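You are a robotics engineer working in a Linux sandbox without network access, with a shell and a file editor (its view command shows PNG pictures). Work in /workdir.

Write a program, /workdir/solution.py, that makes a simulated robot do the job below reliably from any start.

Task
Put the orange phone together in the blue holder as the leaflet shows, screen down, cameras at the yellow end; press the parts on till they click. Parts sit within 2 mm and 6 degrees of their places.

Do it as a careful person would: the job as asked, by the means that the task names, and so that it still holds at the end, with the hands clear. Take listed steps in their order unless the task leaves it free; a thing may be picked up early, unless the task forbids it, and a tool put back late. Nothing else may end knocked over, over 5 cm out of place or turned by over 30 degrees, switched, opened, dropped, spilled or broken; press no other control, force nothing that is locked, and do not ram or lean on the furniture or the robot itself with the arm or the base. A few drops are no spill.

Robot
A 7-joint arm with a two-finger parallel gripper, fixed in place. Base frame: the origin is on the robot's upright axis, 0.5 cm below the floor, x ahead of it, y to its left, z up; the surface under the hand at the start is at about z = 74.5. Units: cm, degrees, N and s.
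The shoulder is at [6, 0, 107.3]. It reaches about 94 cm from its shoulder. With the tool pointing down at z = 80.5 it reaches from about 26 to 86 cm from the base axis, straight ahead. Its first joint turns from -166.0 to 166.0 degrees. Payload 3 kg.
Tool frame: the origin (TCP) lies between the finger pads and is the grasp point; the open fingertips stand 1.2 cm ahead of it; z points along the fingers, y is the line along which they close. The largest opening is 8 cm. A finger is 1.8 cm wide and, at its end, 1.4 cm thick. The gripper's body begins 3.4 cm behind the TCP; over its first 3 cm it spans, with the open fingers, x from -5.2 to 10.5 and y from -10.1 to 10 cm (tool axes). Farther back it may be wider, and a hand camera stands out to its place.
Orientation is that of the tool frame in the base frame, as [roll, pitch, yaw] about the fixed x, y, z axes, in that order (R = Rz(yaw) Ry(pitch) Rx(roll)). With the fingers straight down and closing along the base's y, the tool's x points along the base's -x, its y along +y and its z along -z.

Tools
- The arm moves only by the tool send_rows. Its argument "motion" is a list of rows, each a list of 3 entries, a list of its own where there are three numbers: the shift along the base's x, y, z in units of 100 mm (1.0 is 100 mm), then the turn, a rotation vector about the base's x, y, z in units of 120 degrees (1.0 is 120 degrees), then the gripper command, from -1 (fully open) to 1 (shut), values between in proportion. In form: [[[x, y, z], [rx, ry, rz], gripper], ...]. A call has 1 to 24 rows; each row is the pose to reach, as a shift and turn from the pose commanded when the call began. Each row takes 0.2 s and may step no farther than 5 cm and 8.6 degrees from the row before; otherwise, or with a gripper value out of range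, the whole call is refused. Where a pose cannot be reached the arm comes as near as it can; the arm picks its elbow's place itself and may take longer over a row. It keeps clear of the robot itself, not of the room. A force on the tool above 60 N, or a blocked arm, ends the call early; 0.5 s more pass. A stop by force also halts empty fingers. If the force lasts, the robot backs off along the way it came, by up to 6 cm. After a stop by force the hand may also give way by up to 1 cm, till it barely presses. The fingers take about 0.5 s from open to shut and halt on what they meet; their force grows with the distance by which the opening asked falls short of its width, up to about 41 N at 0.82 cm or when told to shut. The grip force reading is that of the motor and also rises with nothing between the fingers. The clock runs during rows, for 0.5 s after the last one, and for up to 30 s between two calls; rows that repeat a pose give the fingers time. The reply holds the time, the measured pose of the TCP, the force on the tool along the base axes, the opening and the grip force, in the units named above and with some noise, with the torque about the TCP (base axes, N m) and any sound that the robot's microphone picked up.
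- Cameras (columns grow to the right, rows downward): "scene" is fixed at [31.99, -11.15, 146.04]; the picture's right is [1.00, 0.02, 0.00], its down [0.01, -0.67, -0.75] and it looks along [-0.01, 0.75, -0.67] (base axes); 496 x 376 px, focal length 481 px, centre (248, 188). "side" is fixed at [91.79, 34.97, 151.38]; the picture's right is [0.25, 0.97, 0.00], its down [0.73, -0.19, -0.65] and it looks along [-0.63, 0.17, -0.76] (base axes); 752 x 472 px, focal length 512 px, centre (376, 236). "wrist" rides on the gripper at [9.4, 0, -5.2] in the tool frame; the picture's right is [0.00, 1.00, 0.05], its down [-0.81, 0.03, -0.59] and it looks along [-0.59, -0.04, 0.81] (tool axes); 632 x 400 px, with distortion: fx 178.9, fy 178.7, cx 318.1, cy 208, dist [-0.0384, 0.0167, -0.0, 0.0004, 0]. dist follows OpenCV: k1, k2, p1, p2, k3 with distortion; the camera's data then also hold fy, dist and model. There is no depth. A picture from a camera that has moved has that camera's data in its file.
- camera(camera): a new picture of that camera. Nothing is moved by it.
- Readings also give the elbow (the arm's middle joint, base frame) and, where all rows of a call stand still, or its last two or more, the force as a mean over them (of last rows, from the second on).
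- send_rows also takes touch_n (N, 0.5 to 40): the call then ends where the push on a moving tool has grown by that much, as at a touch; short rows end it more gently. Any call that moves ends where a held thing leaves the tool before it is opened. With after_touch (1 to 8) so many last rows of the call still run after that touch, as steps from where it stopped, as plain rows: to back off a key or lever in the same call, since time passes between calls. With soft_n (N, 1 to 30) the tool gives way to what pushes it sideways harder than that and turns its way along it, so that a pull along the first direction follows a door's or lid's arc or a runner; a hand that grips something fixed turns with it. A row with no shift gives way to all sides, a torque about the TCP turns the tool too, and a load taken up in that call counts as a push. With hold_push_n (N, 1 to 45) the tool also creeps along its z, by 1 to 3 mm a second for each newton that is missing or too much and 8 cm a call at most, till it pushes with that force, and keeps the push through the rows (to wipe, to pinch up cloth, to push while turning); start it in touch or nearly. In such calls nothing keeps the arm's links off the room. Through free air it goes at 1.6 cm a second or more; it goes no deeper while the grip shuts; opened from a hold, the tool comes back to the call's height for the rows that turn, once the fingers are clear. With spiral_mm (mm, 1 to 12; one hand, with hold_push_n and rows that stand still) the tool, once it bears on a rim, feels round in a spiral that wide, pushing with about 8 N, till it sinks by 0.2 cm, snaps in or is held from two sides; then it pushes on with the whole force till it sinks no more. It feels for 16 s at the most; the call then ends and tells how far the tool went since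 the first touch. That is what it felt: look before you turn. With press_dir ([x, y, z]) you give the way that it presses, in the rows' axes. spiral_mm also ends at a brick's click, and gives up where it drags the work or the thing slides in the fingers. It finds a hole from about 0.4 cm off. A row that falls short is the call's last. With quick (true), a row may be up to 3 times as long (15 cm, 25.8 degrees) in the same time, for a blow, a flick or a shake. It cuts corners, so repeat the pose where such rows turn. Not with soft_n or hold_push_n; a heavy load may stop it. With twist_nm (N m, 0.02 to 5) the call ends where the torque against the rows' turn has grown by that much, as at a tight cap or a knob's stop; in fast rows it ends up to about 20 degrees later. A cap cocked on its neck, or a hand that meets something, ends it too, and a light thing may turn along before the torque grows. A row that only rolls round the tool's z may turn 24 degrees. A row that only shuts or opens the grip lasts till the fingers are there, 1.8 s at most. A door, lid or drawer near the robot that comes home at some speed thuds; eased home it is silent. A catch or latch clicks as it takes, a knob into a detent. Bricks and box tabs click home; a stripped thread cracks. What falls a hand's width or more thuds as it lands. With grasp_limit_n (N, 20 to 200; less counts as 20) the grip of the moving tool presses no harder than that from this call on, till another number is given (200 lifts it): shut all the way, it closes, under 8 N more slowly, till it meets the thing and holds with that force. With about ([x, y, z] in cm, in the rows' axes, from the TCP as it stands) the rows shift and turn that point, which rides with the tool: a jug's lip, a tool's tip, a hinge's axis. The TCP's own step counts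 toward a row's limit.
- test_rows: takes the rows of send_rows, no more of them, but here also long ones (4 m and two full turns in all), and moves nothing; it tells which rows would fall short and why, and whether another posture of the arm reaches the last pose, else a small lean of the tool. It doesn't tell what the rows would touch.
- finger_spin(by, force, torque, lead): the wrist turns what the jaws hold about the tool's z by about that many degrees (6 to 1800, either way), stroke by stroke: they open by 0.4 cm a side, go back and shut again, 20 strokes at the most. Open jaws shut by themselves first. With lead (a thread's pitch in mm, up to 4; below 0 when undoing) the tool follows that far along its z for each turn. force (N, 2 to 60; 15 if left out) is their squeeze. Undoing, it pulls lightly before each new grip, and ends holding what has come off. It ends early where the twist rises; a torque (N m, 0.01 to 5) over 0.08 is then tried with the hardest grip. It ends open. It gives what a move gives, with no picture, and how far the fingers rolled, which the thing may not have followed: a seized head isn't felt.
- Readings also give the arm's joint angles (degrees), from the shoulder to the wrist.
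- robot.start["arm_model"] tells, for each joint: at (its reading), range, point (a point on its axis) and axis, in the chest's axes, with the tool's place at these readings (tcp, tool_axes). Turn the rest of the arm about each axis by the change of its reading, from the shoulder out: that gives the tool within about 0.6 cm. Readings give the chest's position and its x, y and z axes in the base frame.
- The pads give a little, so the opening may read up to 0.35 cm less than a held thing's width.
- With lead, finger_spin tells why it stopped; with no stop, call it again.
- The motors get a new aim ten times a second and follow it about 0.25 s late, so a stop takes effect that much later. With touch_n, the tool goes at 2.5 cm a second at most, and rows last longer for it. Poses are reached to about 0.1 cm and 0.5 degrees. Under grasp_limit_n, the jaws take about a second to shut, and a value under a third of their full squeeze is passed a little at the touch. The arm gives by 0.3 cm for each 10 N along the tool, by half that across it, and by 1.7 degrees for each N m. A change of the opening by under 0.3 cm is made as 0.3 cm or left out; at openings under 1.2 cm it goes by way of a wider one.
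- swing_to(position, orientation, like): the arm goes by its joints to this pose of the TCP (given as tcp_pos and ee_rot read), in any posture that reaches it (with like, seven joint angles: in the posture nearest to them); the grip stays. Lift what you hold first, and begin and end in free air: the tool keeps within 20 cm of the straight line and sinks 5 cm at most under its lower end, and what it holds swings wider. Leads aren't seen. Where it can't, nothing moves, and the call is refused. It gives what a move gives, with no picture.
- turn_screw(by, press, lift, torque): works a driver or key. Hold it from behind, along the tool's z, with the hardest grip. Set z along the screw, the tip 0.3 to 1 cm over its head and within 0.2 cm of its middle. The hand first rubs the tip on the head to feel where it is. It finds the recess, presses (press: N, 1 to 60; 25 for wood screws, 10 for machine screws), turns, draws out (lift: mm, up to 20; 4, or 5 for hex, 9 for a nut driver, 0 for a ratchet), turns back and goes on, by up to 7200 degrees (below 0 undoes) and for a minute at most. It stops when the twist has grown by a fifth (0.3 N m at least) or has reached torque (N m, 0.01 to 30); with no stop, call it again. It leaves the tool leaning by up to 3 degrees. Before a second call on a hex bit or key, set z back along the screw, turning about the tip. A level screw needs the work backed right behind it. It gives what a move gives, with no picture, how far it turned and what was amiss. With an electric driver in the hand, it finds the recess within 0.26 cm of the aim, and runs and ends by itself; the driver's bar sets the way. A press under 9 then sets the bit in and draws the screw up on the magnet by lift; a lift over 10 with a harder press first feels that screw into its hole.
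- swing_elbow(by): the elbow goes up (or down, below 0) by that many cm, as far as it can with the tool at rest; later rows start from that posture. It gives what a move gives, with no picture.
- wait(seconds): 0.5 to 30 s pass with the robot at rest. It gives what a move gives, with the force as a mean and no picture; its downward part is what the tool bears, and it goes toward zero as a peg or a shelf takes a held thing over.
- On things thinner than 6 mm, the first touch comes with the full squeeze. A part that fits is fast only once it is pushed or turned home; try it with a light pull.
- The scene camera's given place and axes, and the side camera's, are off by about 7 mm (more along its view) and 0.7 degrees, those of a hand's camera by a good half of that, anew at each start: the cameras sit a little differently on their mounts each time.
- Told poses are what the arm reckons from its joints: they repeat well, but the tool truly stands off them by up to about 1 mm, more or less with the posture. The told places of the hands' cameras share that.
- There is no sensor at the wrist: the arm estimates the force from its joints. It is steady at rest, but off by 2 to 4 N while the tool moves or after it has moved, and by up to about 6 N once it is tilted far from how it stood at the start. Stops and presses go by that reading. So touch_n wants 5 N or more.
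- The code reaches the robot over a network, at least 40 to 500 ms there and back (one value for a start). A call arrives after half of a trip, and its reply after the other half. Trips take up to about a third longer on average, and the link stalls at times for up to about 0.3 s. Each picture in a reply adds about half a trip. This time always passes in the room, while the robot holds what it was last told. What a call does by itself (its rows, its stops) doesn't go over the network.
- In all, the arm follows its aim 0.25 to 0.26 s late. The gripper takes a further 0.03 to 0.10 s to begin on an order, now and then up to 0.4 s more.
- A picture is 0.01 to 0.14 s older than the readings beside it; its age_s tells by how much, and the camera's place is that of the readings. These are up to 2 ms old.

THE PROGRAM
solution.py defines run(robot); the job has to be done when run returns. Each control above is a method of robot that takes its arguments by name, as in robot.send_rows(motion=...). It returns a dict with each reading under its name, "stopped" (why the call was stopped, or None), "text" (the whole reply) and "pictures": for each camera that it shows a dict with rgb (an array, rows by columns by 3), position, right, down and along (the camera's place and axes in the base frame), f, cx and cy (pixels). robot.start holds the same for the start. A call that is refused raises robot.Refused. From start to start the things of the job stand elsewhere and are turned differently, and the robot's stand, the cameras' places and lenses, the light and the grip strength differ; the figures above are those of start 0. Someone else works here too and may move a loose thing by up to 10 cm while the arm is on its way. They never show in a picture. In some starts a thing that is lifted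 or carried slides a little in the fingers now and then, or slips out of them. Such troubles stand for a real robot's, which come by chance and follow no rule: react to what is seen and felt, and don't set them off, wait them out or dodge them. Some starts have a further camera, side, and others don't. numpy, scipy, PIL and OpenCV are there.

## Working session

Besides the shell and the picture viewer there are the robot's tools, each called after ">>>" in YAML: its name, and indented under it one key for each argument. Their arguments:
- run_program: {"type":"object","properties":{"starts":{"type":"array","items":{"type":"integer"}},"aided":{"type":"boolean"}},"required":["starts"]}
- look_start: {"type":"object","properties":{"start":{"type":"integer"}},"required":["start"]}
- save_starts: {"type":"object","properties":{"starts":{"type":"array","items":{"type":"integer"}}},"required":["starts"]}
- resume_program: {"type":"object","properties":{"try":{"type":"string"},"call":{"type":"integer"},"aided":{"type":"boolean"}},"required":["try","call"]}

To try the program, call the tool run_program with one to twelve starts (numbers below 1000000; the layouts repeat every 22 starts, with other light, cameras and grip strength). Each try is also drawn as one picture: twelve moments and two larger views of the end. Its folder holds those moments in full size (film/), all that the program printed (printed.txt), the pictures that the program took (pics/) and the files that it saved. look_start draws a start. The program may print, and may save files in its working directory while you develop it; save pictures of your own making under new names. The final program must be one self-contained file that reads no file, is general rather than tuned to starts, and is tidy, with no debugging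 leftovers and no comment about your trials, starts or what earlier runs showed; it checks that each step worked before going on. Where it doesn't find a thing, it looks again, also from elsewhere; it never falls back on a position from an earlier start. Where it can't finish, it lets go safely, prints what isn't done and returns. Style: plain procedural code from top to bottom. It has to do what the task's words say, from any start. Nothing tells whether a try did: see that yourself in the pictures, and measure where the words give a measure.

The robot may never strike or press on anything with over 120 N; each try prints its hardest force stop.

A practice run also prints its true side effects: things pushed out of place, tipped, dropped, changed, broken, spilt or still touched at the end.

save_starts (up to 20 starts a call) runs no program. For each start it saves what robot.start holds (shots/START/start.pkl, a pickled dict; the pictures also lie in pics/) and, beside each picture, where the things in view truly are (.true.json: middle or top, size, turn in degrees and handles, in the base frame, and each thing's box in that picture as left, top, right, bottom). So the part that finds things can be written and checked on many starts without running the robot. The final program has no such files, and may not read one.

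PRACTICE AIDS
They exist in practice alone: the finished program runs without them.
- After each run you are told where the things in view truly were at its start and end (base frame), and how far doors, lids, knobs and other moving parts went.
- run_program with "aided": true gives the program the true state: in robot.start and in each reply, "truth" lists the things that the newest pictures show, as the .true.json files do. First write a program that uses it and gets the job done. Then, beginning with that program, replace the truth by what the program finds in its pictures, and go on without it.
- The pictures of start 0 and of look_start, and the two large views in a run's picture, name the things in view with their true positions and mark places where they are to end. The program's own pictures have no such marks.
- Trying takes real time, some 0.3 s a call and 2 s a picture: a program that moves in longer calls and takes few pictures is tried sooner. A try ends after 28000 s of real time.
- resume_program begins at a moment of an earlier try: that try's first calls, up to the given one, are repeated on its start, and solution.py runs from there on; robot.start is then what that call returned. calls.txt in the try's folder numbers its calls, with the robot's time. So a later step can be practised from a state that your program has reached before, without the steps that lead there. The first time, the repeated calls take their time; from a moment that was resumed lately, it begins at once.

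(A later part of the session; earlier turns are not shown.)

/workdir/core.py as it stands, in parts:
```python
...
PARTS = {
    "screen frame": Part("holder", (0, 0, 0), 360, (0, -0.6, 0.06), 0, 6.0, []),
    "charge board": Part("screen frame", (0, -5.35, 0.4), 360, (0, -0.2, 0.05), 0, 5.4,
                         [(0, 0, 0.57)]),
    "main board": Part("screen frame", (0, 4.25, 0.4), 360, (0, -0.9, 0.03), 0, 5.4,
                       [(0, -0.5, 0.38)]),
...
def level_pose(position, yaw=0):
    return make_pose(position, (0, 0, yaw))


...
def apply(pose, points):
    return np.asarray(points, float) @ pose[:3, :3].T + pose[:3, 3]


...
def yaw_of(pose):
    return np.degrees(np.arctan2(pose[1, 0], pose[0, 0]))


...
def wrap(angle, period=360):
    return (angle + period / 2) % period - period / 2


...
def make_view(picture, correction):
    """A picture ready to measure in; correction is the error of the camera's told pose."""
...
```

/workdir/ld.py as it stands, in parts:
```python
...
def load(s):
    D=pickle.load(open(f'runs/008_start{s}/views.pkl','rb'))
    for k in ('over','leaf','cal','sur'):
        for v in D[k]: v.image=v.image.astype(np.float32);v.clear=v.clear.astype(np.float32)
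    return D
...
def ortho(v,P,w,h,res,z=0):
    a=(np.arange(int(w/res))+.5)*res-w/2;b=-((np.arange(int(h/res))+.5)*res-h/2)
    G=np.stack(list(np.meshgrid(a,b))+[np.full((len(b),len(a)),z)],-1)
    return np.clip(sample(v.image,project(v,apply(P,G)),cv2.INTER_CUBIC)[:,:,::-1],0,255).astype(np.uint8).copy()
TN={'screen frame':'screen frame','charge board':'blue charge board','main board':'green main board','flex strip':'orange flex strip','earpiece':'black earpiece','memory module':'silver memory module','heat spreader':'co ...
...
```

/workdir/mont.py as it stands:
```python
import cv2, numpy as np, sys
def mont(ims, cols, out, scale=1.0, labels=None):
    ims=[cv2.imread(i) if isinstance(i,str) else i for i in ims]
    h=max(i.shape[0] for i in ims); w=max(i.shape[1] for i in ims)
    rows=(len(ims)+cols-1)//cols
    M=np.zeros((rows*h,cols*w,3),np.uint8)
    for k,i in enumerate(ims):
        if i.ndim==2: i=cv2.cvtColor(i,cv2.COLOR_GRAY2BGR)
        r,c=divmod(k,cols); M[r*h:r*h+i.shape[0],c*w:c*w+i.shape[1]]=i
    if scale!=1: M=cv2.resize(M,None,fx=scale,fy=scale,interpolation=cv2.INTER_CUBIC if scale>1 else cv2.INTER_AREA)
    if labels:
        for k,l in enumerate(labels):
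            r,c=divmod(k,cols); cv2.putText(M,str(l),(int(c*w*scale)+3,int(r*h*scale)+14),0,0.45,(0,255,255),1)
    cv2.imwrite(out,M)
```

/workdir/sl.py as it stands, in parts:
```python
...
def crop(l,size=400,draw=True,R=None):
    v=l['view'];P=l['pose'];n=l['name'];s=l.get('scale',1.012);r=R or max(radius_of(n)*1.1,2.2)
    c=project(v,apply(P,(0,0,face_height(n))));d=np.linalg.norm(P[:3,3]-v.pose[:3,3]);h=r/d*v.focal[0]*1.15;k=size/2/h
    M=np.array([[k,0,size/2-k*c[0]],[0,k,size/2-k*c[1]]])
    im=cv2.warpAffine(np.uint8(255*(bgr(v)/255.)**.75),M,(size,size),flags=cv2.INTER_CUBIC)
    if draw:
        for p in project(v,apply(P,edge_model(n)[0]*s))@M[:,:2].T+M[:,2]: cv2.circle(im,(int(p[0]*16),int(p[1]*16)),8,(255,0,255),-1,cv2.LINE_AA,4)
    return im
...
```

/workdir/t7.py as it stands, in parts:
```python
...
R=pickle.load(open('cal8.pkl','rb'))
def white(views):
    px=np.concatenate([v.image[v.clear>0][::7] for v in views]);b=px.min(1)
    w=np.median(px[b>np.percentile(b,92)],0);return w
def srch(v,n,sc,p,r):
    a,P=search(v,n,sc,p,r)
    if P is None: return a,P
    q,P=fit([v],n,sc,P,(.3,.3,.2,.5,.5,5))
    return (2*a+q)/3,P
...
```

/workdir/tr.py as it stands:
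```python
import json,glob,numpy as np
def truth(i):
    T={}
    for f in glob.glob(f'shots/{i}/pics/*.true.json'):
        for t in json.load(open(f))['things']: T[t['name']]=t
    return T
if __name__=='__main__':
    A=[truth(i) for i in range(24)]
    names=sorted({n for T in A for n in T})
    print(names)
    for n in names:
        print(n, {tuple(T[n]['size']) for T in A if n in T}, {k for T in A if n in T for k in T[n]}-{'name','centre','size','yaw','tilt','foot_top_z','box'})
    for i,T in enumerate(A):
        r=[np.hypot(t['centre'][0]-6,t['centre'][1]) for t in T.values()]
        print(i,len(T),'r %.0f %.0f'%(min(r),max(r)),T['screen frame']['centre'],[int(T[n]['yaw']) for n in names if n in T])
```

View /workdir/v/a.png

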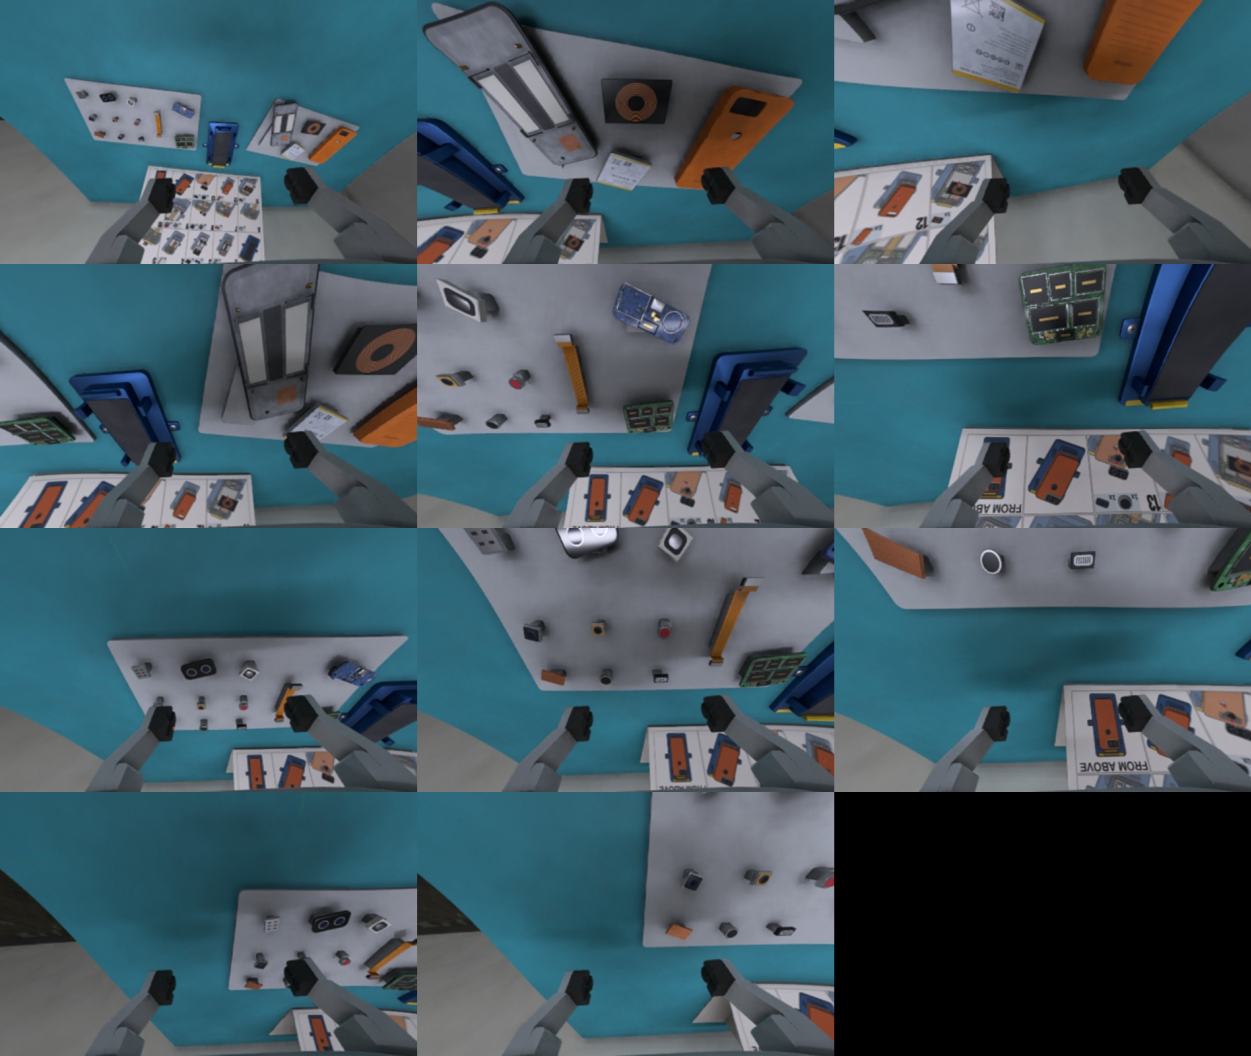

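```bash
cd /workdir && cat > t8.py <<'E'
from t7 import *
from sl import crop
ims=[];lab=[]
for s,n in [(2,'memory module'),(2,'fingerprint reader'),(2,'flex strip'),(6,'vibration motor'),(10,'memory module'),(10,'heat spreader'),(19,'heat spreader'),(21,'heat spreader'),(21,'small camera'),(21,'charge board'),(10,'back shell'),(15,'screen frame')]:
    D=load(s);q,sc,P,C=R[s];sc*=1.014;T=truth(s);w=white(D['leaf']);tn=TN[n]
    for v in D['sur']: v.pose=v.told@C;v.image*=170/w
    res=[(*srch(v,n,sc,p,11),v) for v,p in zip(D['sur'],D['surpos'])];res=[r for r in res if r[1] is not None]
    res=[r for r in res if not(np.hypot(*(r[1][:2,3]-T[tn]['centre'][:2]))<1 and abs(wrap(yaw_of(r[1])-T[tn]['yaw'],PARTS[n].period))<15)]
    a,Q,v=max(res,key=first);print(s,n,a,(Q[:3,3]-(T[tn]['centre'][:2]+T[tn]['foot_top_z'][:1])).round(1),round(wrap(yaw_of(Q)-T[tn]['yaw'],PARTS[n].period)))
    ims.append(crop(dict(view=v,pose=Q,name=n,scale=sc),300));lab.append(f'{s} {n}')
mont(ims,4,'v/a.png',1,lab)
E
python t8.py
```

```text
2 memory module 0.7193728700373908 [ 0.8 -0.8 -1.5] -1
2 fingerprint reader 0.8360586274753917 [ -1.9 -11.6   0. ] 0
2 flex strip 0.7548087500279245 [ 18.8 -50.5   0.5] 42
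6 vibration motor 0.9218562267444752 [-1.6  0.5  1.7] 0
10 memory module 0.6474920698681718 [ 4.4  1.6 -3.5] -4
10 heat spreader 0.8228782456496666 [-44.4  30.1  -0.1] 40
19 heat spreader 0.8767219165275838 [ 0.9 -0.7 -0.9] 0
21 heat spreader 0.9337832393317388 [ 0.8  1.1 -1.2] -1
21 small camera 0.758955717086792 [-1.6 -0.8  1.2] -3
21 charge board 0.5342567339365855 [ 5.3 12.  -0.7] -63
10 back shell 0.6557678308242406 [0.7 0.  0.1] 180
15 screen frame 0.3397879376059573 [ 35.9 -24.6   0.2] -93
```

View /workdir/v/a.png

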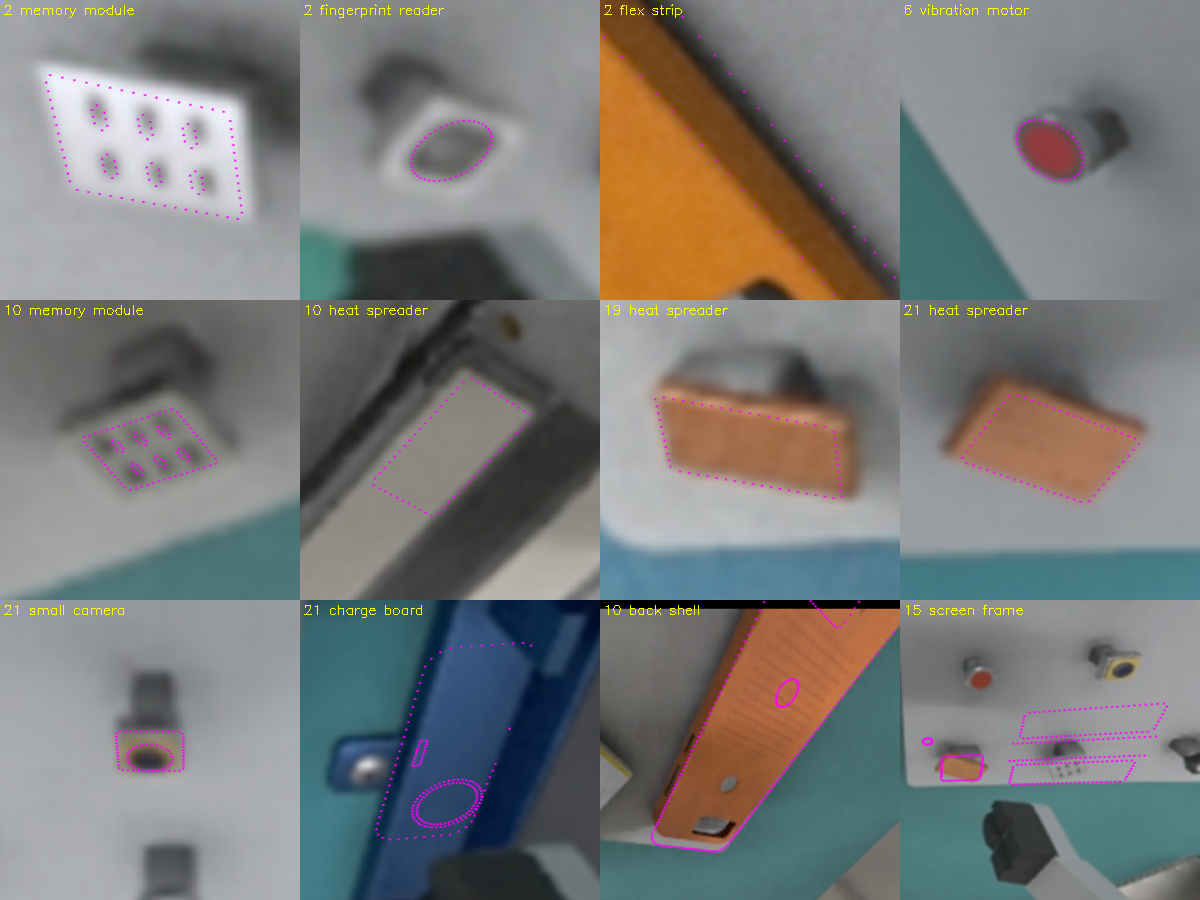

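```bash
cd /workdir && cat > t9.py <<'E'
from ld import *
HP=pickle.load(open('HP.pkl','rb'));ims=[]
for i in range(22):
    st=pickle.load(open(f'shots/{i}/start.pkl','rb'));P=HP[i];z=P[2,3]-2.15;O=level_pose((40,40,z),0);res=.7
    im=None
    for k in ('wrist','scene','side'):
        if k in st['pictures']:
            v=make_view(st['pictures'][k],np.eye(4))
            if k=='wrist': v.image[250:]=0
            a=ortho(v,O,175,175,res)
            im=a if im is None else np.where(cv2.erode(np.uint8(a.max(2)>0),None)[...,None]>0,a,im)
    px=lambda p:(int((p[0]-40+87.5)/res),int((87.5-p[1]+40)/res))
    cv2.circle(im,px((6,0)),int(88/res),(0,0,255),1)
    cv2.polylines(im,[np.int32([px(p) for p in apply(P,[(-48,-26,0),(48,-26,0),(48,16,0),(-48,16,0)])])],True,(0,255,255))
    ims.append(im)
mont(ims[:20],5,'v/a.png',1,list(range(20)))
E
python t9.py
```

```text
(no output)
```

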